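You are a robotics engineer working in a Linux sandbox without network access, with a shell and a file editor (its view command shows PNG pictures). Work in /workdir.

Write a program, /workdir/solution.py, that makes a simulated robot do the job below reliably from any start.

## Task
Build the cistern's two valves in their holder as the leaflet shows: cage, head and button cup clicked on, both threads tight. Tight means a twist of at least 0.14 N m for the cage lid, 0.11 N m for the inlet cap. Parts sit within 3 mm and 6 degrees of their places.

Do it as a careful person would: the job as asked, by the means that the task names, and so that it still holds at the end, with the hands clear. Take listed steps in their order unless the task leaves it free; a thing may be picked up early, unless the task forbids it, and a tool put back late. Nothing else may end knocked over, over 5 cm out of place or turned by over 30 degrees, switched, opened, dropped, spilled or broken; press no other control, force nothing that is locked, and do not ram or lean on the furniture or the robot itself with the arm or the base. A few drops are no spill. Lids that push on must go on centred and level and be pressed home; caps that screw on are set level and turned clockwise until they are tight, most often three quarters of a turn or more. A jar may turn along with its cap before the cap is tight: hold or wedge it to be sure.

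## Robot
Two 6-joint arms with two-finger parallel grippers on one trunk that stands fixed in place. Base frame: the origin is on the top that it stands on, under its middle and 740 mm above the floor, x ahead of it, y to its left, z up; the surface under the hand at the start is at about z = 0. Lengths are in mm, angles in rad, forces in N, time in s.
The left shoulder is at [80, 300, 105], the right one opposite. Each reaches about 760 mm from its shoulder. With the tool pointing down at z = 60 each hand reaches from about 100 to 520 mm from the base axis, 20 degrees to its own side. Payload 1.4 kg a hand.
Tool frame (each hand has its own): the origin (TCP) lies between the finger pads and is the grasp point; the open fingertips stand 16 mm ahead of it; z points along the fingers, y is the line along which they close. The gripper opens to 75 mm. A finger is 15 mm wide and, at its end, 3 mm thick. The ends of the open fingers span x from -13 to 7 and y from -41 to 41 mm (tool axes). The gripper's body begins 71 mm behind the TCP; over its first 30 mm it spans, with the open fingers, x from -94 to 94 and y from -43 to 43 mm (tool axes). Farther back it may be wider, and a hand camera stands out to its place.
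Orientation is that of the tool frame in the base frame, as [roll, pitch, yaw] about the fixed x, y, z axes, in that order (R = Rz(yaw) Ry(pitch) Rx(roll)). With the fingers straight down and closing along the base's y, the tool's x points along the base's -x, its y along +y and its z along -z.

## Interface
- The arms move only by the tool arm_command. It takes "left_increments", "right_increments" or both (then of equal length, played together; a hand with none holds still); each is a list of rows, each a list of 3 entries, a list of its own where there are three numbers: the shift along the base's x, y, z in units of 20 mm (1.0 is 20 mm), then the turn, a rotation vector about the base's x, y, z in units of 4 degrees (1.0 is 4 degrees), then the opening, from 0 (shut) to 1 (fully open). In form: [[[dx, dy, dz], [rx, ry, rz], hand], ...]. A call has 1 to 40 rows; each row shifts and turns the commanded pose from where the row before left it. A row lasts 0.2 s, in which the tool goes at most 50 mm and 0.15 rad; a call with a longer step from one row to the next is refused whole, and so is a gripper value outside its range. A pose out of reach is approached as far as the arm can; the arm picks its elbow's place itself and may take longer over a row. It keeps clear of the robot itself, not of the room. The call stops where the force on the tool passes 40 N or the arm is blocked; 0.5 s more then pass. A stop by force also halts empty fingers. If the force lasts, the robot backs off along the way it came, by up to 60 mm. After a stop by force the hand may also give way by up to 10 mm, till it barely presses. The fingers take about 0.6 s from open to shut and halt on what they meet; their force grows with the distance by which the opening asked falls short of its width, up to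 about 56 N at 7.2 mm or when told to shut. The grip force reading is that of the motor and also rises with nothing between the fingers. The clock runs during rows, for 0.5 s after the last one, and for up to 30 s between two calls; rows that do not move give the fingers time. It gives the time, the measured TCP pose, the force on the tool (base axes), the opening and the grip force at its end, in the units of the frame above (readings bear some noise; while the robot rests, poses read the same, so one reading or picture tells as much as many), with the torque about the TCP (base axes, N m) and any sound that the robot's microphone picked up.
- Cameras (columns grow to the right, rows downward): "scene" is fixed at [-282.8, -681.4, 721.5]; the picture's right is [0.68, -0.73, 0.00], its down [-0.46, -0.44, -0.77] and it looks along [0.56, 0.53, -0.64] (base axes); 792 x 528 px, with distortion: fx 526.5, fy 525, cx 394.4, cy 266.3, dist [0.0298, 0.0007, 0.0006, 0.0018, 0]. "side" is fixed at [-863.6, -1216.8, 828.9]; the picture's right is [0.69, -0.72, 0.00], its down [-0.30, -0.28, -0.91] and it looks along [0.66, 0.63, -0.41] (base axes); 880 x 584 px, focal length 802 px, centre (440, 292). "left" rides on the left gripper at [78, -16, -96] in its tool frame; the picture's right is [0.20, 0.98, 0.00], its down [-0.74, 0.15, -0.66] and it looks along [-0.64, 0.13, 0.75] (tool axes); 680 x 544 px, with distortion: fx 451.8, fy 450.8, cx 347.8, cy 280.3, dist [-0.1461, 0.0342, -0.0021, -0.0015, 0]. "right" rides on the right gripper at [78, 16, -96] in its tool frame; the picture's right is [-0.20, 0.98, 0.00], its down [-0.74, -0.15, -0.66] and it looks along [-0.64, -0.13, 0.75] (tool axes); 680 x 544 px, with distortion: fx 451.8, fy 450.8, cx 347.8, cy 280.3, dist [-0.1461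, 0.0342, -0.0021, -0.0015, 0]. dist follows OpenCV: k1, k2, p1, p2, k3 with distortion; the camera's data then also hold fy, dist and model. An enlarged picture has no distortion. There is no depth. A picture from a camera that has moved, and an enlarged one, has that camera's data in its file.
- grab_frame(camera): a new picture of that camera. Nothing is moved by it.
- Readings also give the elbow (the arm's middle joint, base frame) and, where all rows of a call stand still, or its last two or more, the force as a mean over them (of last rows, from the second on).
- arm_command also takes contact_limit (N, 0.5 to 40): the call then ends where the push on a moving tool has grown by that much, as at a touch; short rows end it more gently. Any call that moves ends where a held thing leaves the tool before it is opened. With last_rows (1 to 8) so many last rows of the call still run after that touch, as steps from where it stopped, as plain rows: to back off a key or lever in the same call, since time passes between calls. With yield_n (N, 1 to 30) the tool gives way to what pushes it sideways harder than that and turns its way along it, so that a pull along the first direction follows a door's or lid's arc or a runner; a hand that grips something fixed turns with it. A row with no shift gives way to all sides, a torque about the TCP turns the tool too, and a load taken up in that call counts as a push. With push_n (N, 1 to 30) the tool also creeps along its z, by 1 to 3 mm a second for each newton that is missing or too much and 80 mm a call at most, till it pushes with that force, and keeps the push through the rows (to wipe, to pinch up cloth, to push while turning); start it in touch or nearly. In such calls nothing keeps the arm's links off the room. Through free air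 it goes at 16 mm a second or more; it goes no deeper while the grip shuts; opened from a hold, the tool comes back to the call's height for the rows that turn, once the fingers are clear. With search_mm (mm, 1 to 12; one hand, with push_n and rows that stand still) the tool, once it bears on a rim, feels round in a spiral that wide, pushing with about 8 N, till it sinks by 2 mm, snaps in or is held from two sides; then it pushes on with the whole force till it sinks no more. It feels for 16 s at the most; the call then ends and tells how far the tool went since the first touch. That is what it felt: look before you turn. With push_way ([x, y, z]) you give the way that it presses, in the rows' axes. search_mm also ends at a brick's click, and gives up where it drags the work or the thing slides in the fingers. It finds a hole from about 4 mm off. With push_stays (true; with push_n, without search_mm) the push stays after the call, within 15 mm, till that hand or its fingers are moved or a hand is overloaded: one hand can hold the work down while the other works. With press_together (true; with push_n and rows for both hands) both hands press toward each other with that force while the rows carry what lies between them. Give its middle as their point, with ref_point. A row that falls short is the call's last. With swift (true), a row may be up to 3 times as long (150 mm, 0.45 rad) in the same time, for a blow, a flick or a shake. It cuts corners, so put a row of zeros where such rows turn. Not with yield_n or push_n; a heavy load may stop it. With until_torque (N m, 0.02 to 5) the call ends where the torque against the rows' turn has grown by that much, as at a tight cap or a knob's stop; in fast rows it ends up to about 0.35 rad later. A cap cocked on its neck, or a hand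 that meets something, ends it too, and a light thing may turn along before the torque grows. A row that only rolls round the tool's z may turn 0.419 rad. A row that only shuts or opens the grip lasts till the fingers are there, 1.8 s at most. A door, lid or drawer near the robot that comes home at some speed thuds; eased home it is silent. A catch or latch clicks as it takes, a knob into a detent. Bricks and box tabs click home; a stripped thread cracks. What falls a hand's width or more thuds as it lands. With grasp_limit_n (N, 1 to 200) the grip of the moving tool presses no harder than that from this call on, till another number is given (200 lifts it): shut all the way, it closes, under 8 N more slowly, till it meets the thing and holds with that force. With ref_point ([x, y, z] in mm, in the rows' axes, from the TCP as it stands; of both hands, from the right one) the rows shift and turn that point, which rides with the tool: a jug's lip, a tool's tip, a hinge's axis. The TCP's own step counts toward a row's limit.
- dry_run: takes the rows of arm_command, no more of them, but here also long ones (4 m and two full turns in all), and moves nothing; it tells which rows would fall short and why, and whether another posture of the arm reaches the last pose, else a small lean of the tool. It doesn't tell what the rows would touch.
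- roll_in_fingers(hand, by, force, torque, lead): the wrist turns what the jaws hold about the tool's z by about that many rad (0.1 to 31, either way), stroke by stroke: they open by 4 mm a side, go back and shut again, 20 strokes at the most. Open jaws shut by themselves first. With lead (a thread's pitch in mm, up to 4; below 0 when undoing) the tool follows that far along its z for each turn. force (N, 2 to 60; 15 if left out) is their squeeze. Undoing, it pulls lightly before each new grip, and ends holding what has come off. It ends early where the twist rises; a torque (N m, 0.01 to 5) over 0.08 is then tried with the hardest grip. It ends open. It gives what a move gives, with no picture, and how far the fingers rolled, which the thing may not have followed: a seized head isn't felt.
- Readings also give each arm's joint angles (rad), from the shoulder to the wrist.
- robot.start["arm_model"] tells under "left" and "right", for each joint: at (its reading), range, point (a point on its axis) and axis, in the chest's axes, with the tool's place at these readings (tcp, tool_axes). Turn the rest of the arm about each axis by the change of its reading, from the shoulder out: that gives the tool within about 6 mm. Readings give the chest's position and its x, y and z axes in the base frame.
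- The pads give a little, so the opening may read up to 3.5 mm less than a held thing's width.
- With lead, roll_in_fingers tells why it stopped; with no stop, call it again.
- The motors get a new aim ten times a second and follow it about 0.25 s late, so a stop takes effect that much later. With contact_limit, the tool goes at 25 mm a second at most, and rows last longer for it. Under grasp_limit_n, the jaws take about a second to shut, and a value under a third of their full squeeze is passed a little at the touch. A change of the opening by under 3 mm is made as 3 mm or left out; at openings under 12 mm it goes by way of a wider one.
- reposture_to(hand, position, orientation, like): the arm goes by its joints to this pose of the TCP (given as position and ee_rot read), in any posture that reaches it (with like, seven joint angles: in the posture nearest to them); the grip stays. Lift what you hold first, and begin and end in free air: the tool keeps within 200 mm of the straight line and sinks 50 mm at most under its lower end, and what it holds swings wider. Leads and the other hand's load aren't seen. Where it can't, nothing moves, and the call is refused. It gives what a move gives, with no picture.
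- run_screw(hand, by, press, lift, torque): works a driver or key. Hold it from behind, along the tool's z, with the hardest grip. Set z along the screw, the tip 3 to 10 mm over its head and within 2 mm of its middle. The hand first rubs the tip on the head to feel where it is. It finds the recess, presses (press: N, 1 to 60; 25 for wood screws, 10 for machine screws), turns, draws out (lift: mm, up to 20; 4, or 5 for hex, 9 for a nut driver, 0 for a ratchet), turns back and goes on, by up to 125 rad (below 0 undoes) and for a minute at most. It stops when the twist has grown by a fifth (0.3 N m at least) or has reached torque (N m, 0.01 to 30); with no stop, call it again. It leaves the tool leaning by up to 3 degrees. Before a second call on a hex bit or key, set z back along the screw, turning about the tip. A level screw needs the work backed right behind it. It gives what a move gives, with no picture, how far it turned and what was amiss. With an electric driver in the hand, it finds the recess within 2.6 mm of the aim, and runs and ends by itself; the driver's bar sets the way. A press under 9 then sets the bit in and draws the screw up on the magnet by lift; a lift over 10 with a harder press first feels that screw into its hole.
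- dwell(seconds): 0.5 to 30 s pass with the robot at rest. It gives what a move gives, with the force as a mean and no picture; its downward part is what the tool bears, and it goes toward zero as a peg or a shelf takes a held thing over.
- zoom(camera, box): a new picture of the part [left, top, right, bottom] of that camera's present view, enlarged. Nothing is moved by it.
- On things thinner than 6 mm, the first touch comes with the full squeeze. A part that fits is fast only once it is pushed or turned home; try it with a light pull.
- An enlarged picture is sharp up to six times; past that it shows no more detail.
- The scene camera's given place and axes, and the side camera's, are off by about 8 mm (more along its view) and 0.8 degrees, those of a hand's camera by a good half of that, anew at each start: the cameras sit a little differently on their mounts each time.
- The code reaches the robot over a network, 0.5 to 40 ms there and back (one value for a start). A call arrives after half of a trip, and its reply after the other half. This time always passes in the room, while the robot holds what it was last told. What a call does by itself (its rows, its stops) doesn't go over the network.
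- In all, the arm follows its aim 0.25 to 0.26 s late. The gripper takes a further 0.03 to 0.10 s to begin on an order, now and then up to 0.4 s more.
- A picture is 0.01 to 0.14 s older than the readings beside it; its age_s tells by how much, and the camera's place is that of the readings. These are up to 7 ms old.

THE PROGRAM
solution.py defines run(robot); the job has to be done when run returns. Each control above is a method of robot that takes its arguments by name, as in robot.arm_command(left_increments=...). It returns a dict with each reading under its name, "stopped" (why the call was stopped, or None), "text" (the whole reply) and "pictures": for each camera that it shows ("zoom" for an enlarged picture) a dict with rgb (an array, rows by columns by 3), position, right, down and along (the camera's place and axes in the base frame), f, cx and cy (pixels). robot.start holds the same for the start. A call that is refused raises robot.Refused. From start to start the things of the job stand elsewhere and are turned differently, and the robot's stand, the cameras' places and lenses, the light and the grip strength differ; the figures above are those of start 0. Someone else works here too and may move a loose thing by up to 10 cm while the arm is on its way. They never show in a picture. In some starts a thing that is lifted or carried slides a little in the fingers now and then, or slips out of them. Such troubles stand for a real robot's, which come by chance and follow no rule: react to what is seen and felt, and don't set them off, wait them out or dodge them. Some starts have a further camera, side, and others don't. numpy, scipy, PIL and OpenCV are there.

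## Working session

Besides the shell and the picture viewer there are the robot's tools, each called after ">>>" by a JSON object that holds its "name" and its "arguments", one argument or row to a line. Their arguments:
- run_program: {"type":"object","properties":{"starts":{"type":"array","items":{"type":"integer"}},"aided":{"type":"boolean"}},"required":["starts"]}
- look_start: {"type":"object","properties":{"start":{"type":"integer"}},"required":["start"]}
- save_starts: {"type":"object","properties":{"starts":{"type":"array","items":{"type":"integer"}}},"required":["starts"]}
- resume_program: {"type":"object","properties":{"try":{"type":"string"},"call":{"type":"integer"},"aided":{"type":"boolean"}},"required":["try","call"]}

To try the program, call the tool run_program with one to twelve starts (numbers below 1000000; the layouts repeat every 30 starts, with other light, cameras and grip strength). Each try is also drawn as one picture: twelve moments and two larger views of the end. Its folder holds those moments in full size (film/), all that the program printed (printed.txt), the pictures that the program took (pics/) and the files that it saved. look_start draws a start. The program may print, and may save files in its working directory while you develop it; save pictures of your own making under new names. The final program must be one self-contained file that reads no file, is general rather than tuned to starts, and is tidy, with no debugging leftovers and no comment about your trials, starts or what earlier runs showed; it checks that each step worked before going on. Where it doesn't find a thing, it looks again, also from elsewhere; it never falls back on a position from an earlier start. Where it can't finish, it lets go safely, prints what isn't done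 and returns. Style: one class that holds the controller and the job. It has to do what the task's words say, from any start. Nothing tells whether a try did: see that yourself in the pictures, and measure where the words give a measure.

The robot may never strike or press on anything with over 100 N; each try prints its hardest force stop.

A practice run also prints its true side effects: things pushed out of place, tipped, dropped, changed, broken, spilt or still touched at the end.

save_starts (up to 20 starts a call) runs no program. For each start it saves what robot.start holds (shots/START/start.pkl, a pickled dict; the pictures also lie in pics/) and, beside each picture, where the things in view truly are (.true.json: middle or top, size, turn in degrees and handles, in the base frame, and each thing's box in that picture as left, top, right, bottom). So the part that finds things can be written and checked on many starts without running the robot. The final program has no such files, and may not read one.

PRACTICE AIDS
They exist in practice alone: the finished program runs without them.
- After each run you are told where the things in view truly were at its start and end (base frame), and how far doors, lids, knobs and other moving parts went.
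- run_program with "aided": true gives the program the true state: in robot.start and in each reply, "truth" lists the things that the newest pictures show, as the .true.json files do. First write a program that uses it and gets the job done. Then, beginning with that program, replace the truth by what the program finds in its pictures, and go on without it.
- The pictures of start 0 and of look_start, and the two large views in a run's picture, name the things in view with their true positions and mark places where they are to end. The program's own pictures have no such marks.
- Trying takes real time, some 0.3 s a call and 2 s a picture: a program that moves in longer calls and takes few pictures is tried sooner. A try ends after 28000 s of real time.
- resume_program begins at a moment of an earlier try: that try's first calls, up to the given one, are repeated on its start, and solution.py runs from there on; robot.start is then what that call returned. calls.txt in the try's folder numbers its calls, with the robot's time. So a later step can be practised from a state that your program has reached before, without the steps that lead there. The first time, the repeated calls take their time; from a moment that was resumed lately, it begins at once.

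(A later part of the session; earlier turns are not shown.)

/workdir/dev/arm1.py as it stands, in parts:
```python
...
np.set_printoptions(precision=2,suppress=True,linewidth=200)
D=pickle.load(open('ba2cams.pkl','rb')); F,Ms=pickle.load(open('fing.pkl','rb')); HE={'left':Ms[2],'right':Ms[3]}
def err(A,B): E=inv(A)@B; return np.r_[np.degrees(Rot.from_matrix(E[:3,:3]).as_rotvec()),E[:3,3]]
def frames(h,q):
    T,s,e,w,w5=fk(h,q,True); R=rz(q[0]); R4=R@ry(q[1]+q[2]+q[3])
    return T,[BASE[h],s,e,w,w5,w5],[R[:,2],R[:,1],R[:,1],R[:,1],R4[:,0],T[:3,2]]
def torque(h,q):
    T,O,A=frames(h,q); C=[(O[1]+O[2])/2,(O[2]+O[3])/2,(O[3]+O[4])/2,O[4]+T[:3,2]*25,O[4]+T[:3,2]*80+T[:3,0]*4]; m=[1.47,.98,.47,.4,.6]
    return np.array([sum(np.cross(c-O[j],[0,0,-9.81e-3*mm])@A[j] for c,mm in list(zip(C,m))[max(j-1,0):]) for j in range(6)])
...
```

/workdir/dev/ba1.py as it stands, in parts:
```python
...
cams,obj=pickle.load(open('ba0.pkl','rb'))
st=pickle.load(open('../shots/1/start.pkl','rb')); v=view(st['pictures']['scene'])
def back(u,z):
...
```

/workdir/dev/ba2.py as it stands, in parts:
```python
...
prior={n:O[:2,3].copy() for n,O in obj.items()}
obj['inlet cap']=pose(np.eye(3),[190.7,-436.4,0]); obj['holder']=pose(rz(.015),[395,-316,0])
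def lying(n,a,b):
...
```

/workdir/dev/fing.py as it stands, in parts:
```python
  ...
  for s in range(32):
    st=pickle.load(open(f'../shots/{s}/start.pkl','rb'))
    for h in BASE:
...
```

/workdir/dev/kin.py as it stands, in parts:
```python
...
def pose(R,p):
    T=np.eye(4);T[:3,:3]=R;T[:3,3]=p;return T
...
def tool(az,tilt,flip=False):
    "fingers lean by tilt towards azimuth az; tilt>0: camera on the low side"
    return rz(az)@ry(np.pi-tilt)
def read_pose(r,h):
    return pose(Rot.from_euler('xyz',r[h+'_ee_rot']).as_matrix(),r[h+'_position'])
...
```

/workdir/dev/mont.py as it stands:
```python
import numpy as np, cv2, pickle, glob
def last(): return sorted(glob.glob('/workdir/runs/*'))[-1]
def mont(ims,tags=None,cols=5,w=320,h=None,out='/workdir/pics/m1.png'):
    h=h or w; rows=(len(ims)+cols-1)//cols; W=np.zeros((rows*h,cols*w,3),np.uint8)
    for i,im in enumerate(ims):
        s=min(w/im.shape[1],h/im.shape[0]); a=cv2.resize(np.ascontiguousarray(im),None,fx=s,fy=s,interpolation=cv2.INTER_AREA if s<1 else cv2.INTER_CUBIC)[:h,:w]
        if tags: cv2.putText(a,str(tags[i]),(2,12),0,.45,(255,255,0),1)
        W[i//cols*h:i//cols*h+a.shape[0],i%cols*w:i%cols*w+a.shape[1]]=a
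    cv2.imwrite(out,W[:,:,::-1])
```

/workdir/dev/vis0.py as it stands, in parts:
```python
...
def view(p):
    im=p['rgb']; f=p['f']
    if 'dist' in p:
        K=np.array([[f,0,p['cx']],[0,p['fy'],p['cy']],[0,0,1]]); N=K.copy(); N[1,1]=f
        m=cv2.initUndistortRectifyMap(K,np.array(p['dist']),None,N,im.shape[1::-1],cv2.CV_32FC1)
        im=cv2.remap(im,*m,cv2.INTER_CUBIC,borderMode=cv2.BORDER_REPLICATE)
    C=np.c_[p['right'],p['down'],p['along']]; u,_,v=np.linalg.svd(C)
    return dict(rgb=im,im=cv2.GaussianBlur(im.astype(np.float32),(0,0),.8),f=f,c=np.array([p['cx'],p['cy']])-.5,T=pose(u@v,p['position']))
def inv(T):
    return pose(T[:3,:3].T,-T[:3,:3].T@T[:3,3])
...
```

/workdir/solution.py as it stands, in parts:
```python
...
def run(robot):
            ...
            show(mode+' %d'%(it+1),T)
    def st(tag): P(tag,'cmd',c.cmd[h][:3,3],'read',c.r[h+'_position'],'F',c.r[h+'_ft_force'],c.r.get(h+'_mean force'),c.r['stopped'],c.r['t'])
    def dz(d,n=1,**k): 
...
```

```bash
cd /workdir
cd dev; python - <<'E'
import numpy as np, json, cv2, glob
np.set_printoptions(precision=2,suppress=True,linewidth=200)
D={}
for s in range(32):
  for cam in ('left','right','scene'):
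    im=cv2.imread(f'../shots/{s}/pics/000_{cam}.png')[:,:,::-1].astype(np.float32); L=np.log(cv2.GaussianBlur(im,(0,0),1)+6)
    F=np.dstack([L[...,0]-L[...,1],L[...,2]-L[...,1],L.mean(2)])
    t=(F[...,0]<-.1)&(F[...,0]>-.7)&(abs(F[...,1])<.25)&(F[...,2]>4); ref=np.median(F[t],0); k='s' if cam=='scene' else 'h'
    D.setdefault(('table',k),[]).append(ref); D.setdefault(('tablespread',k),[]).append(np.percentile(abs(F[t]-ref),95,axis=0))
    if k=='h': D.setdefault(('finger',k),[]).append(np.median(F[490:520,250:450].reshape(-1,3),0)-ref)
    w=(F[...,0]>.15)&(F[...,0]<.5)&(F[...,1]<-.3)&(F[...,1]>-.8)
    if w.sum()>5000: D.setdefault(('wood',k),[]).append(np.median(F[w],0)-ref)
    for th in json.load(open(f'../shots/{s}/pics/000_{cam}.true.json'))['things']:
        if not th.get('box') or k=='s': continue
        l,t_,r,b=[int(v) for v in th['box']]
        if r-l<25 or b-t_<25: continue
        P=F[t_:b,l:r].reshape(-1,3)-ref; P=P[np.hypot(P[:,0],P[:,1])>.15]
        if 'gasket' not in th['name']: P=P[(P[:,2]>-.5)|(np.hypot(P[:,0]-.35,P[:,1])>.3)]
        if len(P)>300: D.setdefault((th['name'],k),[]).append(np.median(P,0))
for k,v in sorted(D.items()): v=np.array(v); print(k,len(v),np.median(v,0),np.percentile(v,8,axis=0),np.percentile(v,92,axis=0))
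E
python - <<'E'
exec(open('arm1.py').read().split('ims=[]')[0])
h='right'; Tc=pose(tool(-.1,.5),[400,-330,20]); T=pose(Rot.from_euler('xyz',[-3.142,.519,3.042]).as_matrix(),[401.2,-329.6,19.9])
print(ik(h,T)); 
for z,F in ((0,[-6.3,.9,17]),(-10,[-9.8,.6,24.6])):
    q=ik(h,T); TT,O,A=frames(h,q); J=np.array([np.cross(a,TT[:3,3]-o) for a,o in zip(A,O)]).T/1000
    print(J.T@F)
for K in ([80,80,80,10,10,10],[80,80,80,40,10,10],[80,80,80,20,20,20]):
    C=J@np.diag(1/np.array(K))@J.T*1000; print(K,C,C@[-9.8,.6,24.6])
E
```

```text
('button cup', 'h') 2 [ 0.29 -0.07 -0.14] [ 0.29 -0.07 -0.18] [ 0.29 -0.07 -0.11]
('cage lid', 'h') 9 [-0.33  0.47 -0.38] [-0.4   0.41 -0.57] [-0.27  0.49 -0.06]
('finger', 'h') 64 [ 0.29 -0.03 -0.31] [ 0.12 -0.09 -0.64] [ 0.32 -0.01  0.37]
('flush float', 'h') 5 [ 0.46 -1.28 -0.02] [ 0.45 -1.32 -0.23] [ 0.48 -1.26  0.05]
('flush seal', 'h') 3 [ 1.29 -0.01 -0.22] [ 1.23 -0.03 -0.45] [ 1.35 -0.01 -0.2 ]
('full flush ring', 'h') 6 [ 0.29 -0.07  0.08] [ 0.28 -0.08  0.02] [ 0.32 -0.05  0.31]
('half flush stud', 'h') 7 [-0.52 -0.51 -0.32] [-0.55 -0.53 -0.48] [-0.33 -0.35 -0.25]
('height ring', 'h') 7 [ 1.27 -0.01 -0.45] [ 1.23 -0.03 -0.58] [ 1.3  -0.01 -0.36]
('inlet diaphragm', 'h') 6 [ 0.84 -0.86 -0.26] [ 0.81 -0.89 -0.37] [ 0.86 -0.79 -0.08]
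('inlet float', 'h') 5 [-0.37  0.46 -0.24] [-0.42  0.46 -0.48] [-0.26  0.48 -0.14]
('inlet head', 'h') 4 [ 0.28 -0.02  0.24] [ 0.27 -0.03  0.19] [ 0.29 -0.01  0.34]
('inlet riser', 'h') 8 [0.28 0.02 0.08] [ 0.24 -0.04 -0.2 ] [0.3  0.03 0.23]
('large gasket', 'h') 1 [ 0.28  0.01 -0.69] [ 0.28  0.01 -0.69] [ 0.28  0.01 -0.69]
('lift tube', 'h') 2 [0.26 0.01 0.08] [ 0.24 -0.   -0.08] [0.27 0.03 0.23]
('riser holder', 'h') 1 [ 0.53 -0.36  0.01] [ 0.53 -0.36  0.01] [ 0.53 -0.36  0.01]
('small gasket', 'h') 3 [ 0.28  0.01 -0.9 ] [ 0.28  0.   -0.96] [ 0.29  0.02 -0.78]
('table', 'h') 64 [-0.29 -0.04  4.7 ] [-0.36 -0.08  4.52] [-0.24  0.    4.87]
('table', 's') 32 [-0.29 -0.04  4.67] [-0.34 -0.07  4.56] [-0.24  0.01  4.88]
('tablespread', 'h') 64 [0.09 0.03 0.32] [0.07 0.02 0.19] [0.15 0.18 0.53]
('tablespread', 's') 32 [0.12 0.1  0.36] [0.09 0.03 0.32] [0.15 0.17 0.49]
('valve cage', 'h') 8 [ 0.28 -0.02  0.39] [ 0.27 -0.04  0.26] [ 0.31 -0.01  0.5 ]
('valve seat', 'h') 8 [ 0.27 -0.02 -0.  ] [ 0.25 -0.04 -0.33] [ 0.3  -0.01  0.43]
('wood', 'h') 34 [ 0.52 -0.36  0.16] [ 0.5  -0.36  0.07] [ 0.54 -0.35  0.27]
('wood', 's') 28 [ 0.52 -0.36  0.  ] [ 0.49 -0.37 -0.08] [ 0.54 -0.34  0.11]
[-0.08  0.07  2.23  0.32  0.01  0.01]
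[ 0.12 -4.94 -2.95  0.09 -0.05  0.01]
[-0.09 -7.1  -4.06  0.27  0.05 -0.02]
[80, 80, 80, 10, 10, 10] [[ 6.9  -0.2   3.52]
 [-0.2   4.44 -0.31]
 [ 3.52 -0.31  3.11]] [18.81 -2.94 41.84]
[80, 80, 80, 40, 10, 10] [[ 2.95  0.14  2.13]
 [ 0.14  4.41 -0.19]
 [ 2.13 -0.19  2.62]] [23.46 -3.33 43.48]
[80, 80, 80, 20, 20, 20] [[ 4.26 -0.11  2.59]
 [-0.11  2.95 -0.22]
 [ 2.59 -0.22  2.78]] [21.95 -2.72 42.93]
```

```bash
mkdir -p /workdir/src; cd /workdir/src; cat > 1_base.py <<'E'
"""Builds the cistern's inlet valve and flush valve in their holder.

The hand cameras fit shape models to everything on the table. The same sightings calibrate the arms, whose
readings are a few degrees off. Each part is then picked up, measured in the fingers, set on its place and
checked, in the leaflet's order. Lengths are in mm, angles in rad and poses are 4 x 4 matrices.
"""
from functools import lru_cache
from types import SimpleNamespace

import cv2
import numpy as np
from scipy import sparse
from scipy.sparse.linalg import spsolve
from scipy.spatial.transform import Rotation

cv2.setNumThreads(1)

# ---------------------------------------------------------------- the robot

HANDS = ('left', 'right')
ARM_BASE = {'left': (60, 300, 0), 'right': (60, -300, 0)}
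UPPER_ARM, FOREARM, ELBOW_BEND, WRIST, HAND_LENGTH, TCP_OFFSET = 264, 252.24, .2402, 74, 166.3, 44
JOINT_MIN = np.array([-2.58, -1.535, .3, -1.535, -1.535, -2.059])
JOINT_MAX = np.array([2.58, 2.059, 3.054, 1.535, 1.535, 2.059])
# Expected size of an arm's errors: joint offsets, tilt and shift of its base and of its tool, sag of 4 joints.
ARM_ERRORS = np.array([.025] * 6 + [.02, .02, 5, 5, 5] + [.006, .006, 2, 2, 2] + [.001, .001, .006, .006])
PLAY = np.array([.003] * 3 + [.6] * 3)      # what remains of the tool's pose error once these are known
FULL_OPENING = 75
# Cross sections of a finger: z, front x, back x, and the inner and outer y beyond half the opening.
FINGER = np.array([[14.35, 4.94, -5.77, 0, 2.92], [.85, 4.98, -18.2, .04, 5.25], [-13.4, 5.33, -31, .9, 7.7],
                   [-50.5, 5.13, -66.8, 3.55, 23.45], [-57.3, 3.8, -95, 3.24, 24.45]])
BODY_ROW = 470                              # below this row a hand camera sees its own gripper

# ---------------------------------------------------------------- the things

# Round parts: colour and half cross section (radius, height), standing the way they are built in.
PARTS = {
    'large gasket': ('black', [(20.6, 0), (28, 0), (28, 9.4), (20.6, 9.4)]),
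    'small gasket': ('black', [(12.6, 0), (19.8, 0), (19.8, 9), (12.6, 9)]),
    'inlet riser': ('grey', [(0, 22), (11.8, 22), (11.8, 31.3), (19.8, 31.3), (19.8, 34), (13.4, 34), (13.4, 80.8),
                             (10.4, 80.8), (10.4, 189.8), (8.4, 192), (0, 192)]),
    'valve seat': ('white', [(0, 22), (19.7, 22), (19.7, 32.4), (28, 32.4), (28, 39.5), (23.3, 39.5), (23.3, 51),
                             (5.2, 51), (5.2, 151), (3.5, 153), (0, 153)]),
    'height ring': ('red', [(11, 0), (16.6, 0), (16.6, 14), (12.1, 14), (11, 12.6)]),
    'flush seal': ('red', [(5.5, 0), (21, 0), (21, 3.3), (9.2, 3.3), (9.2, 15.8), (6.3, 15.8), (5.5, 15)]),
    'lift tube': ('grey', [(5.3, 0), (17, 0), (17, 3.4), (10.9, 3.4), (10.9, 84.3), (9.6, 85.8), (6.2, 85.8),
                           (5.3, 85.1)]),
    'inlet float': ('blue', [(11.3, 0), (27, 0), (27, 45.2), (24.5, 47.7), (13.2, 47.7), (11.3, 46)]),
    'flush float': ('yellow', [(11.6, 0), (21.5, 0), (21.5, 34.3), (20, 35.8), (13.1, 35.8), (11.6, 34.3)]),
    'inlet head': ('white', [(0, 0), (16, 0), (16, 19.7), (21, 19.7), (21, 25.7), (18, 25.7), (18, 36.7), (17, 37.7),
                             (14.9, 37.7), (14.9, 23.6), (0, 23.6)]),
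    'valve cage': ('white', [(25.6, 0), (28, 0), (28, 105.8), (23.5, 105.8), (23.5, 119.5), (21, 119.5), (21, 104),
                             (25.6, 104)]),
    'inlet diaphragm': ('orange', [(0, 0), (13.3, 0), (13.3, 3.6), (6, 3.6), (6, 25), (4.7, 26.1), (0, 26.1)]),
    'inlet cap': ('grey', [(0, 0), (22.3, 0), (22.3, 15.3), (11.1, 15.3), (11.1, 28), (10.1, 29.5), (0, 29.5)]),
    'cage lid': ('blue', [(8.9, 0), (28, 0), (28, 15.4), (13, 15.4), (13, 26.4), (11.7, 27.7), (8.9, 27.7)]),
    'button cup': ('chrome', [(0, 0), (17, 0), (17, 13.3), (24.6, 13.3), (24.6, 26.7), (22.8, 26.7), (21.5, 25.4),
                              (21.5, 14.8), (0, 14.8)]),
    'full flush ring': ('chrome', [(9.4, 0), (21, 0), (21, 20.1), (19.7, 21.5), (10.7, 21.5), (9.4, 20.3)]),
    'half flush stud': ('green', [(0, 0), (8.9, 0), (8.9, 29.2), (7.7, 30.7), (0, 30.7)]),
}
PEGS = {'inlet riser': 7.8, 'valve seat': 12.9}     # half side of the square peg under the part
PEG_LENGTH = 22
HOLDER_TOP = 39.6
SOCKET_Y = {'flush': 68, 'inlet': -68}              # along the holder, whose x axis points to the leaflet
BLOCKS = {'flush block': 14, 'inlet block': 8.5}    # loose wooden blocks, by half the side of their socket
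# Hues as log(red / green) and log(blue / green), both taken relative to the table.
HUES = {'table': (0, 0), 'plain': (.28, -.01), 'wood': (.52, -.36), 'red': (1.28, -.01), 'orange': (.84, -.86),
        'yellow': (.46, -1.28), 'green': (-.5, -.5), 'blue': (-.35, .47)}
TABLE_HUE = (-.29, -.04, 4.7)
BRIGHTNESS = {'black': (-9, -.3), 'grey': (-.8, .7), 'white': (-.5, 9), 'chrome': (-9, 9)}

# ---------------------------------------------------------------- poses


def shift(x, y=None, z=None):
    """Translation by (x, y, z), or by an array of such vectors."""
    p = np.asarray(x, float) if y is None else np.stack(np.broadcast_arrays(x, y, z), -1)
    pose = np.tile(np.eye(4), p.shape[:-1] + (1, 1))
    pose[..., :3, 3] = p
    return pose


def turn(axis, angle):
    """Rotation about 'x', 'y' or 'z' by an angle or an array of angles."""
    i, j = {'x': (1, 2), 'y': (2, 0), 'z': (0, 1)}[axis]
    pose = np.tile(np.eye(4), np.shape(angle) + (1, 1))
    pose[..., i, i] = pose[..., j, j] = np.cos(angle)
    pose[..., j, i] = np.sin(angle)
    pose[..., i, j] = -pose[..., j, i]
    return pose


def twist(e):
    """Pose from a rotation vector and a shift."""
    e = np.asarray(e, float)
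    pose = shift(e[..., 3:])
    pose[..., :3, :3] = Rotation.from_rotvec(e[..., :3].reshape(-1, 3)).as_matrix().reshape(e.shape[:-1] + (3, 3))
    return pose


def change(a, b):
    """Turn and shift, in base axes, that take pose a to pose b."""
    spin = b[..., :3, :3] @ np.swapaxes(a[..., :3, :3], -1, -2)
    spin = Rotation.from_matrix(spin.reshape(-1, 3, 3)).as_rotvec().reshape(spin.shape[:-1])
    return np.concatenate([spin, b[..., :3, 3] - a[..., :3, 3]], -1)


def changed(pose, e):
    """The pose after a turn about its own origin and a shift, both in base axes."""
    out = twist(e) @ pose
    out[..., :3, 3] = pose[..., :3, 3] + np.asarray(e)[..., 3:]
    return out


def inverse(pose):
    return np.linalg.inv(pose)


def apply(pose, points):
    points = np.asarray(points, float)
    if points.ndim == 1:
        return pose[..., :3, :3] @ points + pose[..., :3, 3]
    return points @ np.swapaxes(pose[..., :3, :3], -1, -2) + pose[..., None, :3, 3]


def adjoint(pose):
    """Carries a small twist from the frame 'pose' into the frame that 'pose' is given in."""
    out = np.zeros(pose.shape[:-2] + (6, 6))
    out[..., :3, :3] = out[..., 3:, 3:] = pose[..., :3, :3]
    out[..., 3:, :3] = np.cross(pose[..., :3, 3:], pose[..., :3, :3], axis=-2)
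    return out


def norm(v):
    return np.linalg.norm(v, axis=-1)


def unit(v):
    return v / (norm(v)[..., None] + 1e-12)


def wrap(angle, period=2 * np.pi):
    return (angle + period / 2) % period - period / 2


def leaning(azimuth, tilt):
    """Tool pointing down, its fingers leaning by tilt towards the azimuth (camera on the low side)."""
    return turn('z', azimuth) @ turn('y', np.pi - np.asarray(tilt))


# ---------------------------------------------------------------- arm kinematics

def links(hand, q):
    """Frames at the shoulder, elbow, two wrist joints and the tool for joint angles q."""
    q = np.moveaxis(q, -1, 0)
    shoulder = shift(ARM_BASE[hand]) @ turn('z', q[0]) @ shift(20, 0, 105) @ turn('y', q[1])
    elbow = shoulder @ shift(0, 0, UPPER_ARM) @ turn('y', q[2] - ELBOW_BEND)
    pitch = elbow @ shift(0, 0, FOREARM) @ turn('y', q[3] + ELBOW_BEND)
    yaw = pitch @ shift(0, 0, WRIST) @ turn('x', q[4])
    return shoulder, elbow, pitch, yaw, yaw @ turn('z', q[5]) @ shift(TCP_OFFSET, 0, HAND_LENGTH)


def forward(hand, q):
    return links(hand, q)[-1]


def joints(hand, pose):
    """Joint angles for tool poses; poses out of reach give a straight elbow, which is out of range."""
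    x, y, z = np.moveaxis(apply(pose, (-TCP_OFFSET, 0, -HAND_LENGTH)) - ARM_BASE[hand], -1, 0)
    base = np.arctan2(y, x)
    m = turn('z', -base) @ pose
    pitch = np.arctan2(m[..., 0, 2], m[..., 2, 2]) % (2 * np.pi)
    out, up = np.hypot(x, y) - 20 - WRIST * np.sin(pitch), z - 105 - WRIST * np.cos(pitch)
    bend = np.arccos(np.clip((out ** 2 + up ** 2 - UPPER_ARM ** 2 - FOREARM ** 2) / (2 * UPPER_ARM * FOREARM), -1, 1))
    lift = np.arctan2(out, up) - np.arctan2(FOREARM * np.sin(bend), UPPER_ARM + FOREARM * np.cos(bend))
    return np.stack([base, lift, bend + ELBOW_BEND, pitch - lift - bend - ELBOW_BEND,
                     -np.arcsin(np.clip(m[..., 1, 2], -1, 1)), np.arctan2(m[..., 1, 0], m[..., 1, 1])], -1)


def joint_margin(q):
    return np.minimum(q - JOINT_MIN, JOINT_MAX - q).min(-1)


def joint_errors(q, errors):
    """How far the joints truly are from their readings: an offset, and sag under the weight they carry."""
    upper, fore, pitch = q[..., 1], q[..., 1] + q[..., 2] - ELBOW_BEND, q[..., 1:4].sum(-1)
    wrist = np.sin(pitch) * (.9 + .57 * np.cos(q[..., 4]))
    elbow = wrist + 4.85 * np.sin(fore)
    zero = 0 * wrist
    load = np.stack([zero, elbow + 8.25 * np.sin(upper), elbow, wrist, .57 * np.cos(pitch) * np.sin(q[..., 4]), zero], -1)
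    return errors[..., :6] + load * errors[..., [16, 16, 17, 18, 19, 19]]


def mount_errors(hand, errors):
    """Where the arm's base and its tool truly are, relative to where they should be."""
    def pose(e):
        return twist(np.insert(e, 2, 0, axis=-1))
    return shift(ARM_BASE[hand]) @ pose(errors[..., 6:11]) @ inverse(shift(ARM_BASE[hand])), pose(errors[..., 11:16])


def true_pose(hand, q, errors):
    base, tool = mount_errors(hand, errors)
    return base @ forward(hand, q + joint_errors(q, errors)) @ tool


def true_joints(hand, pose, errors):
    """The joint readings at which the tool truly is at the pose."""
    base, tool = mount_errors(hand, errors)
    q = joints(hand, inverse(base) @ pose @ inverse(tool))
    return q - joint_errors(q - errors[:6], errors)


E
cat > 2_shapes.py <<'E'
# ---------------------------------------------------------------- shape models

def circle(radius, z, y=0):
    angle = np.linspace(0, 2 * np.pi, int(radius * 4) + 8, endpoint=False)
    c, s = np.cos(angle), np.sin(angle)
    return np.c_[radius * c, radius * s + y, z + 0 * c, -s, c, 0 * c]


def line(a, b, trim=0):
    a, b = np.array(a, float), np.array(b, float)
    way = unit(b - a)
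    along = np.arange(trim + .75, norm(b - a) - trim, 1.5)[:, None]
    return np.c_[a + way * along, way + 0 * along]


def rectangle(half_x, half_y, z, y=0, trim=1):
    corners = np.array([(half_x, half_y, 0), (-half_x, half_y, 0), (-half_x, -half_y, 0), (half_x, -half_y, 0)])
    return [line(a + (0, y, z), b + (0, y, z), trim) for a, b in zip(corners, np.roll(corners, 1, 0))]


@lru_cache(None)
def shape(name):
    """A thing as tubes (z0, z1, inner and outer radius), boxes (middle, half size) and edges (point, tangent)."""
    tubes, boxes, edges, walls = [], [], [], []
    if name in PARTS:
        colour, profile = PARTS[name]
        sides = list(zip(profile, profile[1:] + profile[:1]))
        levels = sorted({z for _, z in profile})
        for z0, z1 in zip(levels, levels[1:]):
            radii = sorted(np.interp(z, *zip(*sorted([a[::-1], b[::-1]]))) for a, b in sides
                           if min(a[1], b[1]) <= z0 and max(a[1], b[1]) >= z1 for z in (z0, z1))
            tubes.append((z0, z1, radii[1], radii[-2]))
        edges = [circle(r, z) for r, z in profile if r]
        walls = [(a[0], z) for a, b in sides if a[0] == b[0] > 0 for z in np.arange(a[1] + .75, b[1], 1.5)]
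        if name in PEGS:
            half = PEGS[name]
            boxes = [(0, 0, PEG_LENGTH / 2, half, half, PEG_LENGTH / 2)]
            edges += rectangle(half, half, 0)
            edges += [line((x, y, 0), (x, y, PEG_LENGTH)) for x in (-half, half) for y in (-half, half)]
        height, radius = levels[-1], max(r for r, _ in profile)
    elif name == 'holder':
        colour, height, radius = 'wood', HOLDER_TOP, 150
        boxes = [(0, 2.8, height / 2, 55, 135, height / 2)]
        edges = rectangle(55, 135, height, 2.8, 7) + rectangle(55, 135, 0, 2.8, 7)
        for y, half, ring in ((SOCKET_Y['flush'], 14, 29.3), (SOCKET_Y['inlet'], 8.5, 21.3)):
            edges += rectangle(half, half, height, y) + [circle(r, height + 2.9, y) for r in (ring, ring + 2.5)]
    elif name in BLOCKS:
        colour, height, radius = 'wood', 26, 50
        boxes = [(0, 0, 13, 35, 35, 13)]
        edges = rectangle(35, 35, 26, 0, 5) + rectangle(35, 35, 0, 0, 5) + rectangle(BLOCKS[name], BLOCKS[name], 26)
    period = 0 if name in PARTS and name not in PEGS else 2 * np.pi if name == 'holder' else np.pi / 2
    return SimpleNamespace(colour=colour, height=height, radius=radius, period=period, edges=np.vstack(edges),
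                           tubes=np.reshape(tubes, (-1, 4)), boxes=np.reshape(boxes, (-1, 6)),
                           walls=np.reshape(walls, (-1, 2)), middle=np.array([0, 0, height / 2]))


def blocks_rays(name, start, end, shrink):
    """Which of the segments from start to end (in the thing's frame) pass through it."""
    model = shape(name)
    start, way = start[:, None], (end - start)[:, None] + 1e-9
    hit = np.zeros(len(start), bool)
    if len(model.tubes):
        z0, z1, inner, outer = model.tubes.T
        a, b = (z0 - start[..., 2]) / way[..., 2], (z1 - start[..., 2]) / way[..., 2]
        enter, leave = np.maximum(np.minimum(a, b), 0), np.minimum(np.maximum(a, b), 1)
        ww, sw, ss = ((u[..., :2] * v[..., :2]).sum(-1) for u, v in ((way, way), (start, way), (start, start)))
        near, first, last = (ss + t * (2 * sw + t * ww) for t in (np.clip(-sw / ww, enter, leave), enter, leave))
        hit |= ((enter < leave) & (near < (outer - shrink) ** 2)
                & (np.maximum(first, last) > (inner + shrink * (inner > 0)) ** 2)).any(1)
    if len(model.boxes):
        middle, half = (model.boxes[:, :3] - start) / way, (model.boxes[:, 3:] - shrink) / abs(way)
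        hit |= (np.maximum((middle - half).max(-1), 0) < np.minimum((middle + half).min(-1), 1)).any(1)
    return hit


def outline(name, eye, every=1):
    """Visible edge points seen from the eye, their normals across the view, and which of them are on the
    silhouette (there the normal points outward)."""
    model = shape(name)
    edges = [model.edges[::every]]
    radius, z = model.walls[::every].T
    seen = radius < np.hypot(eye[0], eye[1])
    for side in (-1, 1):
        angle = np.arctan2(eye[1], eye[0]) + side * np.arccos(radius[seen] / np.hypot(eye[0], eye[1]))
        edges.append(np.c_[radius[seen] * np.cos(angle), radius[seen] * np.sin(angle), z[seen],
                           np.tile([0, 0, 1], (seen.sum(), 1))])
    edges = np.vstack(edges)
    sight = unit(eye - edges[:, :3])
    seen = ~blocks_rays(name, edges[:, :3] + .8 * sight, eye, .3)
    points, normals, sight = edges[seen, :3], unit(np.cross(edges[seen, 3:], sight[seen])), sight[seen]
    solid = [blocks_rays(name, points + side * 1.2 * normals - 400 * sight, points + side * 1.2 * normals + 400 * sight, 0)
             for side in (-1, 1)]
    return points, np.where(solid[1][:, None], -normals, normals), solid[0] != solid[1]


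@lru_cache(None)
def template(name, azimuth, polar):
    """Points just inside and just outside a thing's silhouette, for a direction of view given in degrees."""
    model = shape(name)
    sight = apply(turn('z', np.radians(azimuth)) @ turn('y', np.radians(polar)), (0, 0, 1))
    points, normals, rim = outline(name, model.middle + (350 + model.radius) * sight)
    inside = points[~rim] if model.colour != 'wood' else points[rim] * (.5, .5, 1)
    gap = 5 if model.colour == 'wood' else 2.2
    inside, outside = np.vstack([points[rim] - gap * normals[rim], inside[::3]]), points[rim] + gap * normals[rim]
    if model.colour == 'chrome':            # its sides mirror the table
        inside = inside[inside[:, 2] > model.height - 5]
    return np.array([p[np.linspace(0, len(p) - 1, 32).astype(int)] for p in (inside, outside)]).reshape(-1, 3)


@lru_cache(None)
def rests(name):
    """A thing's poses at rest on a level face, its middle over the origin."""
    model = shape(name)
    poses = {'upright': np.eye(4)}
    if name in PARTS:
        rim = np.array([p for p in PARTS[name][1] if p[0]] + [(PEGS[name], 0)] * (name in PEGS) if name in PEGS
                       else [p for p in PARTS[name][1] if p[0]], float)
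        ring = np.array(PARTS[name][1], float)
        weight = (model.tubes[:, 1] - model.tubes[:, 0]) * (model.tubes[:, 3] ** 2 - model.tubes[:, 2] ** 2)
        centre = np.average(model.tubes[:, :2].mean(1), weights=weight)
        tilts = np.radians(np.arange(55, 126))
        drop = (rim[:, :1] * np.sin(tilts) - (rim[:, 1:] - centre) * np.cos(tilts)).max(0)
        lows = [i for i in range(1, len(tilts) - 1) if drop[i - 1] > drop[i] <= drop[i + 1]]
        for label, tilt in [('upside down', np.pi)] * (name not in PEGS) + [('lying', tilts[i]) for i in
                                                                              sorted(lows, key=lambda i: drop[i])[:1]]:
            pose = turn('y', tilt) @ shift(-model.middle)
            poses[label] = shift(0, 0, -apply(pose, np.c_[rim[:, 0], 0 * rim[:, 0], rim[:, 1]])[:, 2].min()) @ pose
    return poses


# ---------------------------------------------------------------- pictures

@lru_cache(None)
def hue_tables():
    """For each hue, how well every pair of log ratios matches it; shine pales a colour, shade deepens it."""
    grid = np.stack(np.meshgrid(*[np.arange(-128, 128) / 64] * 2, indexing='ij'), -1)
    plain, match = np.array(HUES['plain']), {}
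    for name, hue in HUES.items():
        way = hue - plain + 1e-6
        low, high = {'table': (.8, 1.6), 'wood': (.65, 1.5)}.get(name, (.55, 1.6))
        along = np.clip((grid - plain) @ way / (way @ way), low, high)
        match[name] = 1 / (.03 + norm(grid - plain - along[..., None] * way)) ** 4
    return {name: (m / sum(match.values())).astype(np.float32) for name, m in match.items()}


def make_view(picture, table):
    """A picture freed of distortion, with its pixels' hues relative to the table's."""
    rgb, f, centre = picture['rgb'], picture['f'], np.array([picture['cx'], picture['cy']]) - .5
    if 'dist' in picture:
        lens = np.array([[f, 0, centre[0]], [0, picture['fy'], centre[1]], [0, 0, 1]])
        ideal = np.array([[f, 0, centre[0]], [0, f, centre[1]], [0, 0, 1]])
        maps = cv2.initUndistortRectifyMap(lens, np.array(picture['dist']), None, ideal, rgb.shape[1::-1], cv2.CV_32FC1)
        rgb = cv2.remap(rgb, *maps, cv2.INTER_CUBIC, borderMode=cv2.BORDER_REPLICATE)
    image = cv2.GaussianBlur(rgb.astype(np.float32), (0, 0), .8)
    tone = cv2.transform(np.log(image + 6), np.float32([[1, -1, 0], [0, -1, 1], [1 / 3] * 3]))
    sample = tone[::6, ::6].reshape(-1, 3)
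    for reach in (.15, .08):
        alike = sample[(norm(sample[:, :2] - table[:2]) < reach) & (abs(sample[:, 2] - table[2]) < .8)]
        if len(alike) > 600:
            table = np.median(alike, 0)
    tone -= np.float32(table)
    cell = np.clip(tone[..., :2] * 64 + 128.5, 0, 255).astype(np.uint16)
    u, _, v = np.linalg.svd(np.c_[picture['right'], picture['down'], picture['along']])
    pose = shift(picture['position'])
    pose[:3, :3] = u @ v
    return SimpleNamespace(image=image, f=f, centre=centre, pose=pose, table=table, colours={},
                           hue=cell[..., 0] * 256 + cell[..., 1], light=tone[..., 2].copy(),
                           fingers=np.zeros(rgb.shape[:2], bool), tool=None)


def colour_map(view, colour):
    """For each pixel, how surely it has that colour."""
    if colour not in view.colours:
        match = hue_tables()['plain' if colour in BRIGHTNESS else colour].ravel()[view.hue]
        if colour in BRIGHTNESS:
            low, high = BRIGHTNESS[colour]
            match *= np.clip(np.minimum(view.light - low, high - view.light) / .2 + .5, 0, 1)
        view.colours[colour] = match
    return view.colours[colour]


def project(view, points):
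    """Pixels of points given in the camera's frame."""
    return points[..., :2] / np.maximum(points[..., 2:], 1) * view.f + view.centre


def pixels_at(image, uv, outside):
    x, y = np.moveaxis((uv + .5).astype(np.int32), -1, 0)
    rows, columns = image.shape
    within = (x > 2) & (y > 2) & (x < columns - 3) & (y < rows - 3)
    return np.where(within, image[y * within, x * within], outside)


def find_edges(view, uv, across, reach, colour=None, rim=None):
    """Distance along 'across' from each pixel to the likeliest edge within reach, and that edge's strength.
    On a silhouette, edges with the colour inside and not outside are preferred."""
    steps = np.arange(-reach - 1.5, reach + 1.6, .5)
    spots = (uv[:, None] + across[:, None] * steps[:, None]).astype(np.float32)
    along = (across[:, None, ::-1] * (1.5, -1.5)).astype(np.float32)
    strip = sum(cv2.remap(view.image, spots + k * along, None, cv2.INTER_LINEAR, borderMode=cv2.BORDER_REPLICATE)
                for k in (-1, 0, 1)) / 3
    slope, steps = norm(strip[:, 4:] - strip[:, :-4]) / 2, steps[3:-3]
    peak = (slope[:, 1:-1] >= slope[:, :-2]) & (slope[:, 1:-1] > slope[:, 2:])
    score = np.sqrt(slope[:, 1:-1]) * peak * np.exp(-(steps / reach) ** 2)
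    if colour is not None:
        inner, outer = (pixels_at(colour_map(view, colour), spots[:, 3:-3] + k * across[:, None], .5) for k in (-2, 2))
        score *= np.where(rim[:, None], (.2 + inner) * (1.3 - outer), 1)
    best, rows = score.argmax(1), np.arange(len(uv))
    a, b, c = (slope[rows, best + k] for k in range(3))
    found = score.max(1) > 0
    return (steps[best] + .25 * (a - c) / np.minimum(a - 2 * b + c, -1e-6)) * found, b * found


def edge_slopes(view, points, normals):
    """For edge points in the camera's frame: their pixels, the picture's direction across each edge, and how many
    pixels it moves that way for each mm that the point moves."""
    uv = project(view, points)
    normals = unit(normals - unit(points) * (normals * unit(points)).sum(1)[:, None])
    across = unit(normals[:, :2])
    return uv, across, np.c_[across, -(across * points[:, :2]).sum(1) / points[:, 2]] * view.f / points[:, 2:]


def finger_corners(opening):
    return np.array([[[(front, side * (opening / 2 + inner), z), (front, side * (opening / 2 + outer), z),
                       (back, side * (opening / 2 + outer), z), (back, side * (opening / 2 + inner), z)]
                      for z, front, back, inner, outer in FINGER] for side in (-1, 1)])


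def finger_mask(view, tool, opening):
    """The pixels that the fingers cover; 'tool' is the tool's pose in the camera's frame."""
    mask = np.zeros(view.hue.shape, np.uint8)
    for finger in project(view, apply(tool, finger_corners(opening))):
        for a, b in zip(finger, finger[1:]):
            cv2.fillConvexPoly(mask, np.int32(cv2.convexHull(np.float32(np.r_[a, b])) * 16), 1, shift=4)
    return mask


def fit_fingers(view, tool, opening):
    """Corrects the tool's pose in the camera's frame from the fingers' silhouettes; also gives their match."""
    edges = np.vstack([line(a, b) for finger in finger_corners(opening)
                       for a, b in [*zip(finger[:-1].reshape(-1, 3), finger[1:].reshape(-1, 3)),
                                    *zip(finger[0], np.roll(finger[0], 1, 0))]])
    dark = colour_map(view, 'chrome') * (view.light < .5)

    def silhouette(pose):
        points = apply(pose, edges[:, :3])
        uv, across, slope = edge_slopes(view, points, np.cross(edges[:, 3:] @ pose[:3, :3].T, points))
        mask = finger_mask(view, pose, opening)
        out = pixels_at(mask, uv - 2 * across, 1) - pixels_at(mask, uv + 2 * across, 1).astype(float)
        keep = (out != 0) & (uv[:, 1] < BODY_ROW)
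        return points[keep], uv[keep], (across * out[:, None])[keep], (slope * out[:, None])[keep]

    def refine(pose):
        for reach in (12, 9, 6, 4, 3, 2, 2):
            points, uv, across, slope = silhouette(pose)
            offset, strength = find_edges(view, uv, across, reach)
            weight = np.minimum(strength / 10, 1) / (1 + (offset / (.3 * reach)) ** 2)
            jacobian, prior = np.c_[np.cross(points, slope), slope], np.array([3e5] * 3 + [1.] * 3)
            away = change(np.eye(4), pose @ inverse(tool))
            pose = twist(np.linalg.solve(jacobian.T * weight @ jacobian + np.diag(prior),
                                         jacobian.T * weight @ offset - prior * away)) @ pose
        return pose, np.mean((abs(offset) < .7) & (strength > 3))

    points, uv, across, _ = silhouette(tool)
    moves = np.mgrid[-9:9.1:.6, -9:9.1:.6].reshape(2, -1).T
    moved = uv + moves[:, None] * view.f / points[:, 2:]
    score = (pixels_at(dark, moved - 5 * across, 0) - pixels_at(dark, moved + 5 * across, 0)).mean(1)
    return max((refine(shift(*moves[score.argmax()], z) @ tool) for z in (-4, 0, 4)), key=lambda fit: fit[1])


def hidden(view, points, others):
    """Which points (base frame) lie outside the picture, or behind the fingers or any of the other things."""
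    uv = project(view, apply(inverse(view.pose), points))
    fingers = pixels_at(view.fingers.view(np.uint8), uv, 2)
    out = (fingers == 2) | (fingers == 1) & (apply(inverse(view.tool), points)[:, 0] < FINGER[0, 1] + 1)
    eye = view.pose[:3, 3]
    start = points + 1.5 * unit(eye - points)
    for other in others:
        back = inverse(other.pose)
        out |= blocks_rays(other.name, apply(back, start), apply(back, eye), -.3)
    return out


def in_line(view, name, pose, things):
    """The things that may stand between the camera and that thing."""
    def cone(n, p):
        way = apply(p, shape(n).middle) - view.pose[:3, 3]
        size = np.hypot(shape(n).radius, shape(n).height / 2)
        return unit(way), np.arcsin(min(1, size / norm(way))), norm(way), size
    way, spread, far, size = cone(name, pose)
    cones = [(thing, *cone(thing.name, thing.pose)) for thing in things if thing.name != name]
    return [t for t, w, s, f, z in cones if np.arccos(min(1, w @ way)) < spread + s and f - z < far + size]


def fit_shape(view, name, pose, frame, sigma, others=(), reach=(9, 6, 4, 3, 2, 2), prior=None):
    """Fits a thing's edges to the picture, from a pose near the truth. The thing may leave the pose 'prior' by about
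    sigma: turns and shifts along the axes of 'frame'. Gives the pose, how well it matches and what the picture alone
    tells about it, or None where too little of it shows."""
    model, camera, prior = shape(name), inverse(view.pose), pose if prior is None else prior
    others = in_line(view, name, pose, others)
    pixel = norm(apply(camera @ pose, model.middle)) / view.f
    e = change(np.eye(4), inverse(frame) @ pose @ inverse(prior) @ frame)
    stiffness, colour = 1 / np.square(sigma), model.colour if model.colour != 'chrome' else None
    for i, r in enumerate(reach):
        if i % 2 == 0:
            points, normals, rim = outline(name, apply(inverse(pose), view.pose[:3, 3]), int(2.5 * pixel + .5) or 1)
            seen = ~hidden(view, apply(pose, points), others)
            share = seen.mean() if len(seen) else 0
            points, normals, rim = points[seen], normals[seen], rim[seen]
            if rim.sum() < 8:
                return None
        relative = camera @ pose
        uv, across, slope = edge_slopes(view, apply(relative, points), normals @ relative[:3, :3].T)
        offset, strength = find_edges(view, uv, across, r, colour, rim)
        weight = np.minimum(strength / 10, 1) ** 2 / (1 + (offset / (.45 * r)) ** 2) ** 2
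        weight *= np.where(rim | (r < 4.5) | (colour is None), 1, .2)
        slope = slope @ relative[:3, :3]
        jacobian = np.c_[np.cross(points, slope), slope]
        information, pull = jacobian.T * weight @ jacobian, jacobian.T * weight @ offset
        carry, measured = adjoint(inverse(pose) @ frame), pose
        e = e + np.linalg.solve(carry.T @ information @ carry / r + np.diag(stiffness), carry.T @ pull / r - stiffness * e)
        pose = frame @ twist(e) @ inverse(frame) @ prior
    sharp = np.minimum(strength / 4, 1) * np.exp(-(offset / max(1., .4 / pixel)) ** 2)
    inner, outer = (pixels_at(colour_map(view, model.colour), uv + k * across / pixel, .5) for k in (-1.5, 1.5))
    filled = inner[points[:, 2] > model.height - 3] if model.colour == 'chrome' else inner[rim]
    return SimpleNamespace(name=name, pose=pose, share=share, count=len(points), strain=norm(e / sigma), uv=uv,
                           rim=sharp[rim].mean(), creases=sharp[~rim].sum() / max(1, (~rim).sum()),
                           filled=filled.sum() / max(1, len(filled)), spilled=outer[rim].mean(),
                           relative=camera @ measured, information=information, pull=pull)


def rank_poses(view, name, poses, match):
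    """How well each pose's silhouette covers the matching pixels; unknown pixels are NaN in 'match'."""
    model, eye = shape(name), view.pose[:3, 3]
    sight = unit(((eye - apply(poses, model.middle))[:, None] @ poses[:, :3, :3])[:, 0])
    azimuth, polar = np.arctan2(sight[:, 1], sight[:, 0]), np.arccos(sight[:, 2])
    if name in PARTS:
        poses, azimuth = poses @ turn('z', azimuth), 0 * azimuth
    keys, index = np.unique(np.rint(np.degrees(azimuth) / 30 % 12) * 100 + np.degrees(polar) // 8, return_inverse=True)
    templates = np.float32([template(name, key // 100 * 30, key % 100 * 8 + 4) for key in keys])
    relative, scores = np.float32(inverse(view.pose) @ poses), []
    for i in range(0, len(poses), 2000):
        batch = relative[i:i + 2000]
        points = templates[index[i:i + 2000]] @ np.swapaxes(batch[:, :3, :3], 1, 2) + batch[:, None, :3, 3]
        values = pixels_at(match, project(view, points), np.nan).reshape(len(batch), 2, -1)
        known = (values == values).sum(2)
        mean = np.nansum(values, 2) / (known + 3)
        scores.append((mean[:, 0] - mean[:, 1]) * (known.min(1) >= 13))
    return np.concatenate(scores)


E
cat > ../dev/build.py <<'E'
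import glob,sys
src=''.join(open(f).read() for f in sorted(glob.glob('/workdir/src/[0-9]*.py')))
if len(sys.argv)>1: src+='\n\n'+open(sys.argv[1]).read()
open('/workdir/solution.py','w').write(src); open('/workdir/dev/sol.py','w').write(src)
E
cd ../dev; python build.py; cat > t4.py <<'E'
from sol import *
import pickle, fing, time, kin
np.set_printoptions(precision=2,suppress=True,linewidth=200)
exec(open('arm1.py').read().split('ims=[]')[0].split('\n',5)[5].replace('fk(','kin.fk(').replace('rz(','kin.rz(').replace('ry(','kin.ry(').replace('BASE','kin.BASE'))
q=np.array([.3,.5,1.5,.7,.6,.4]); e=np.zeros(20); e[16:]=1
print(abs(forward('left',q)-kin.fk('left',q)).max(),joints('left',forward('left',q)),torque('left',q),joint_errors(q,e))
e=ARM_ERRORS*np.random.randn(20); print(np.degrees(true_joints('left',true_pose('left',q,e),e)-q)*100)
for n in PARTS: print(n,{k:(round(np.degrees(np.arccos(T[2,2]))),apply(T,shape(n).middle)[2].round(1)) for k,T in rests(n).items() if k=='lying'},end='; ')
F,Ms=pickle.load(open('fing.pkl','rb')); out=[]; t0=time.time()
for s in range(32):
    st=pickle.load(open(f'../shots/{s}/start.pkl','rb'))
    for i,h in enumerate(HANDS):
        v=make_view(st['pictures'][h],np.array(TABLE_HUE)); M,qq=fit_fingers(v,inverse(v.pose)@kin.read_pose(st,h),75.)
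        c=change(M,Ms[2*s+i]); out.append([qq,np.degrees(norm(c[:3])),norm(c[3:])])
print(np.array(out).T,time.time()-t0)
E
python t4.py
```

```text
1.1368683772161603e-13 [0.3 0.5 1.5 0.7 0.6 0.4] [ 0.    9.28  5.33  0.57 -0.28  0.01] [ 0.    9.3   5.35  0.59 -0.29  0.  ]
[ 0.   -0.09 -0.02  0.24 -0.04  0.  ]
large gasket {'lying': (90, np.float64(28.0))}; small gasket {'lying': (90, np.float64(19.8))}; inlet riser {'lying': (93, np.float64(16.5))}; valve seat {'lying': (101, np.float64(20.4))}; height ring {'lying': (90, np.float64(16.6))}; flush seal {}; lift tube {'lying': (94, np.float64(14.2))}; inlet float {'lying': (90, np.float64(27.0))}; flush float {'lying': (90, np.float64(21.5))}; inlet head {'lying': (76, np.float64(20.2))}; valve cage {'lying': (90, np.float64(28.0))}; inlet diaphragm {'lying': (109, np.float64(9.6))}; inlet cap {'lying': (90, np.float64(22.3))}; cage lid {'lying': (90, np.float64(28.0))}; button cup {'lying': (60, np.float64(21.4))}; full flush ring {'lying': (90, np.float64(21.0))}; half flush stud {'lying': (90, np.float64(8.9))}; [[ 0.93  0.96  0.86  0.94  0.82  0.92  0.89  0.43  0.95  0.94  0.88  0.96  0.44  0.96  0.83  0.91  0.9   0.91  0.95  0.4   0.41  0.97  0.91  0.78  0.96  0.94  0.97  0.37  0.86  0.4   0.45  0.94
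   0.96  0.96  0.97  0.96  0.93  0.93  0.93  0.97  0.87  0.9   0.92  0.94  0.95  0.97  0.9   0.96  0.94  0.93  0.95  0.92  0.92  0.96  0.82  0.42  0.97  0.96  0.78  0.93  0.98  0.93  0.94  0.93]
 [ 0.06  0.08  0.22  0.17  0.49  0.12  0.06  0.25  0.07  0.05  0.15  0.05  0.08  0.07  0.09  0.08  0.04  0.03  0.04  0.31  0.08  0.07  0.11  0.19  0.03  0.05  0.03  0.11  0.13  0.38  0.54  0.13
   0.1   0.05  0.09  0.48  0.11  0.06  0.09  0.02  0.17  0.06  0.03  0.06  0.04  0.02  0.15  0.06  0.1   0.06  0.04  0.28  0.05  0.04  0.08  0.37  0.03  0.36  0.15  0.5   0.04  0.05  0.05  0.04]
 [ 0.03  0.03  0.18  0.1  10.45  0.04  0.02  7.04  0.03  0.03 13.73  0.02  8.61  0.06  0.02  0.01  0.01  0.02  0.02  9.77  3.53  0.03  0.05 12.38  0.02  0.03  0.01  2.75  0.15 10.31  3.29  0.04
   0.04  0.02  0.03 10.56  0.04  0.01  0.03  0.02  8.89  0.05  0.01  0.03  0.03  0.01  0.09  0.02  0.05  0.03  0.02 10.86  0.03  0.02  0.05  9.55  0.01  8.52  0.15  6.53  0.03  0.02  0.01  0.01]] 4.107192039489746
```

```bash
cd /workdir/src; python - <<'E'
s=open('2_shapes.py').read()
a=s.index("    points, uv, across, _ = silhouette(tool)"); b=s.index("def hidden(")
s=s[:a]+'''    def align(pose):
        points, uv, across, _ = (a[::3] for a in silhouette(pose))
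        moves = np.mgrid[-12:12.1:.6, -12:12.1:.6].reshape(2, -1).T
        moved = uv + moves[:, None] * view.f / points[:, 2:]
        score = (pixels_at(dark, moved - 4 * across, 0) - pixels_at(dark, moved + 4 * across, 0)).mean(1)
        return shift(*moves[score.argmax()], 0) @ pose

    return max((refine(align(shift(0, 0, z) @ tool)) for z in range(-12, 13, 4)), key=lambda fit: fit[1])


'''+s[b:]
s=s.replace("dark = colour_map(view, 'chrome') * (view.light < .5)","dark = colour_map(view, 'chrome')")
a=s.index("        rim = np.array([p for p in PARTS"); b=s.index("        weight = (model.tubes[:, 1]")
s=s[:a]+"        rim = np.array([p for p in PARTS[name][1] + [(PEGS.get(name, 0), 0)] if p[0]], float)\n"+s[b:]
open('2_shapes.py','w').write(s)
E
cd ../dev; python build.py; sed -i 's/out.append(\[qq,.*/out.append([qq,norm(c[3:]),*change(inverse(v.pose)@kin.read_pose(st,h),M)[3:]])/; s/^for n in PARTS.*//' t4.py; sed -i 's/precision=2/precision=1/; s/print(np.array(out).T,/print((np.array(out).T*[[100],[1],[1],[1],[1]]).round().astype(int),/' t4.py; python t4.py
```

```text
1.1368683772161603e-13 [0.3 0.5 1.5 0.7 0.6 0.4] [ 0.   9.3  5.3  0.6 -0.3  0. ] [ 0.   9.3  5.3  0.6 -0.3  0. ]
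[ 0.  -0.   0.   0.1  0.   0. ]
[[ 93  96  86  94  82  92  89  94  95  94  88  96  94  96  83  92  90  91  95  97  93  97  91  78  96  94  97  93  87  91  79  94  96  96  97  96  93  93  93  97  87  90  92  94  95  97  90  96  94
   93  95  93  92  96  83  93  97  96  79  93  98  92  94  93]
 [  0   0   0   0  10   0   0   0   0   0  14   0   0   0   0   0   0   0   0   0   0   0   0  12   0   0   0  18   0  21   0   0   0   0   0  11   0   0   0   0   9   0   0   0   0   0   0   0   0
    0   0  11   0   0   0  18   0   9   0   7   0   0   0   0]
 [ -5  -2  -3   1  -1   1   1  -1   3   8   3   2  -1   3   0   3   0  -4  -1  -2   0   4   3   0   0  -4  -5  -2   0   4   3  -3  -3  -1   7   5   3  -2   3   0   4   0  -2   1  -3   0   7   3   0
   -5   2  -1   1  -2  -1   0  -1  -4   1   0   2   1   3  -2]
 [ -3  -4   0   0  -3  -7   0  -1  -3  -2  -4  -6   0   0  -3   3  -1  -1  -4  -2   3   2   0  -4   1  -3  -4  -1   5   1  -4  -7  -1  -1  -3  -2  -4   0  -2   2   0  -7   1  -2   3  -6   1  -6  -5
   -4  -3   3  -1  -1   0   2  -5  -1  -2   0   3  -1  -4  -2]
 [ -2  -6   6  -3   1  -4   5  10  -2  -3   9   4  -8 -10  -2  -4   2   8  -6  -9  -7  -7  -3  11   0   1   0  16   9  19  -9   0  -4  -1  -4   1   8   8   2   2   8   8   3   7   6   0   6  -2  -4
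    6   4  10   0  -6   7  18  -1   0   8   0  -5   3  -5  -5]] 6.286686182022095
```

```bash
cd /workdir/dev; cat > t5.py <<'E'
from sol import *
import pickle, kin
from mont import mont
ims=[]
for k in (27,29,56,23,4,30):
    s,h=k//2,HANDS[k%2]; st=pickle.load(open(f'../shots/{s}/start.pkl','rb'))
    v=make_view(st['pictures'][h],np.array(TABLE_HUE)); M,qq=fit_fingers(v,inverse(v.pose)@kin.read_pose(st,h),75.)
    im=np.uint8(np.clip(v.image*1.5,0,255)); m=finger_mask(v,M,75.); im[m>cv2.erode(m,None)]=(255,0,255); ims.append(im[130:])
mont(ims,None,3,600,365)
E
python t5.py
```

```text
(no output)
```

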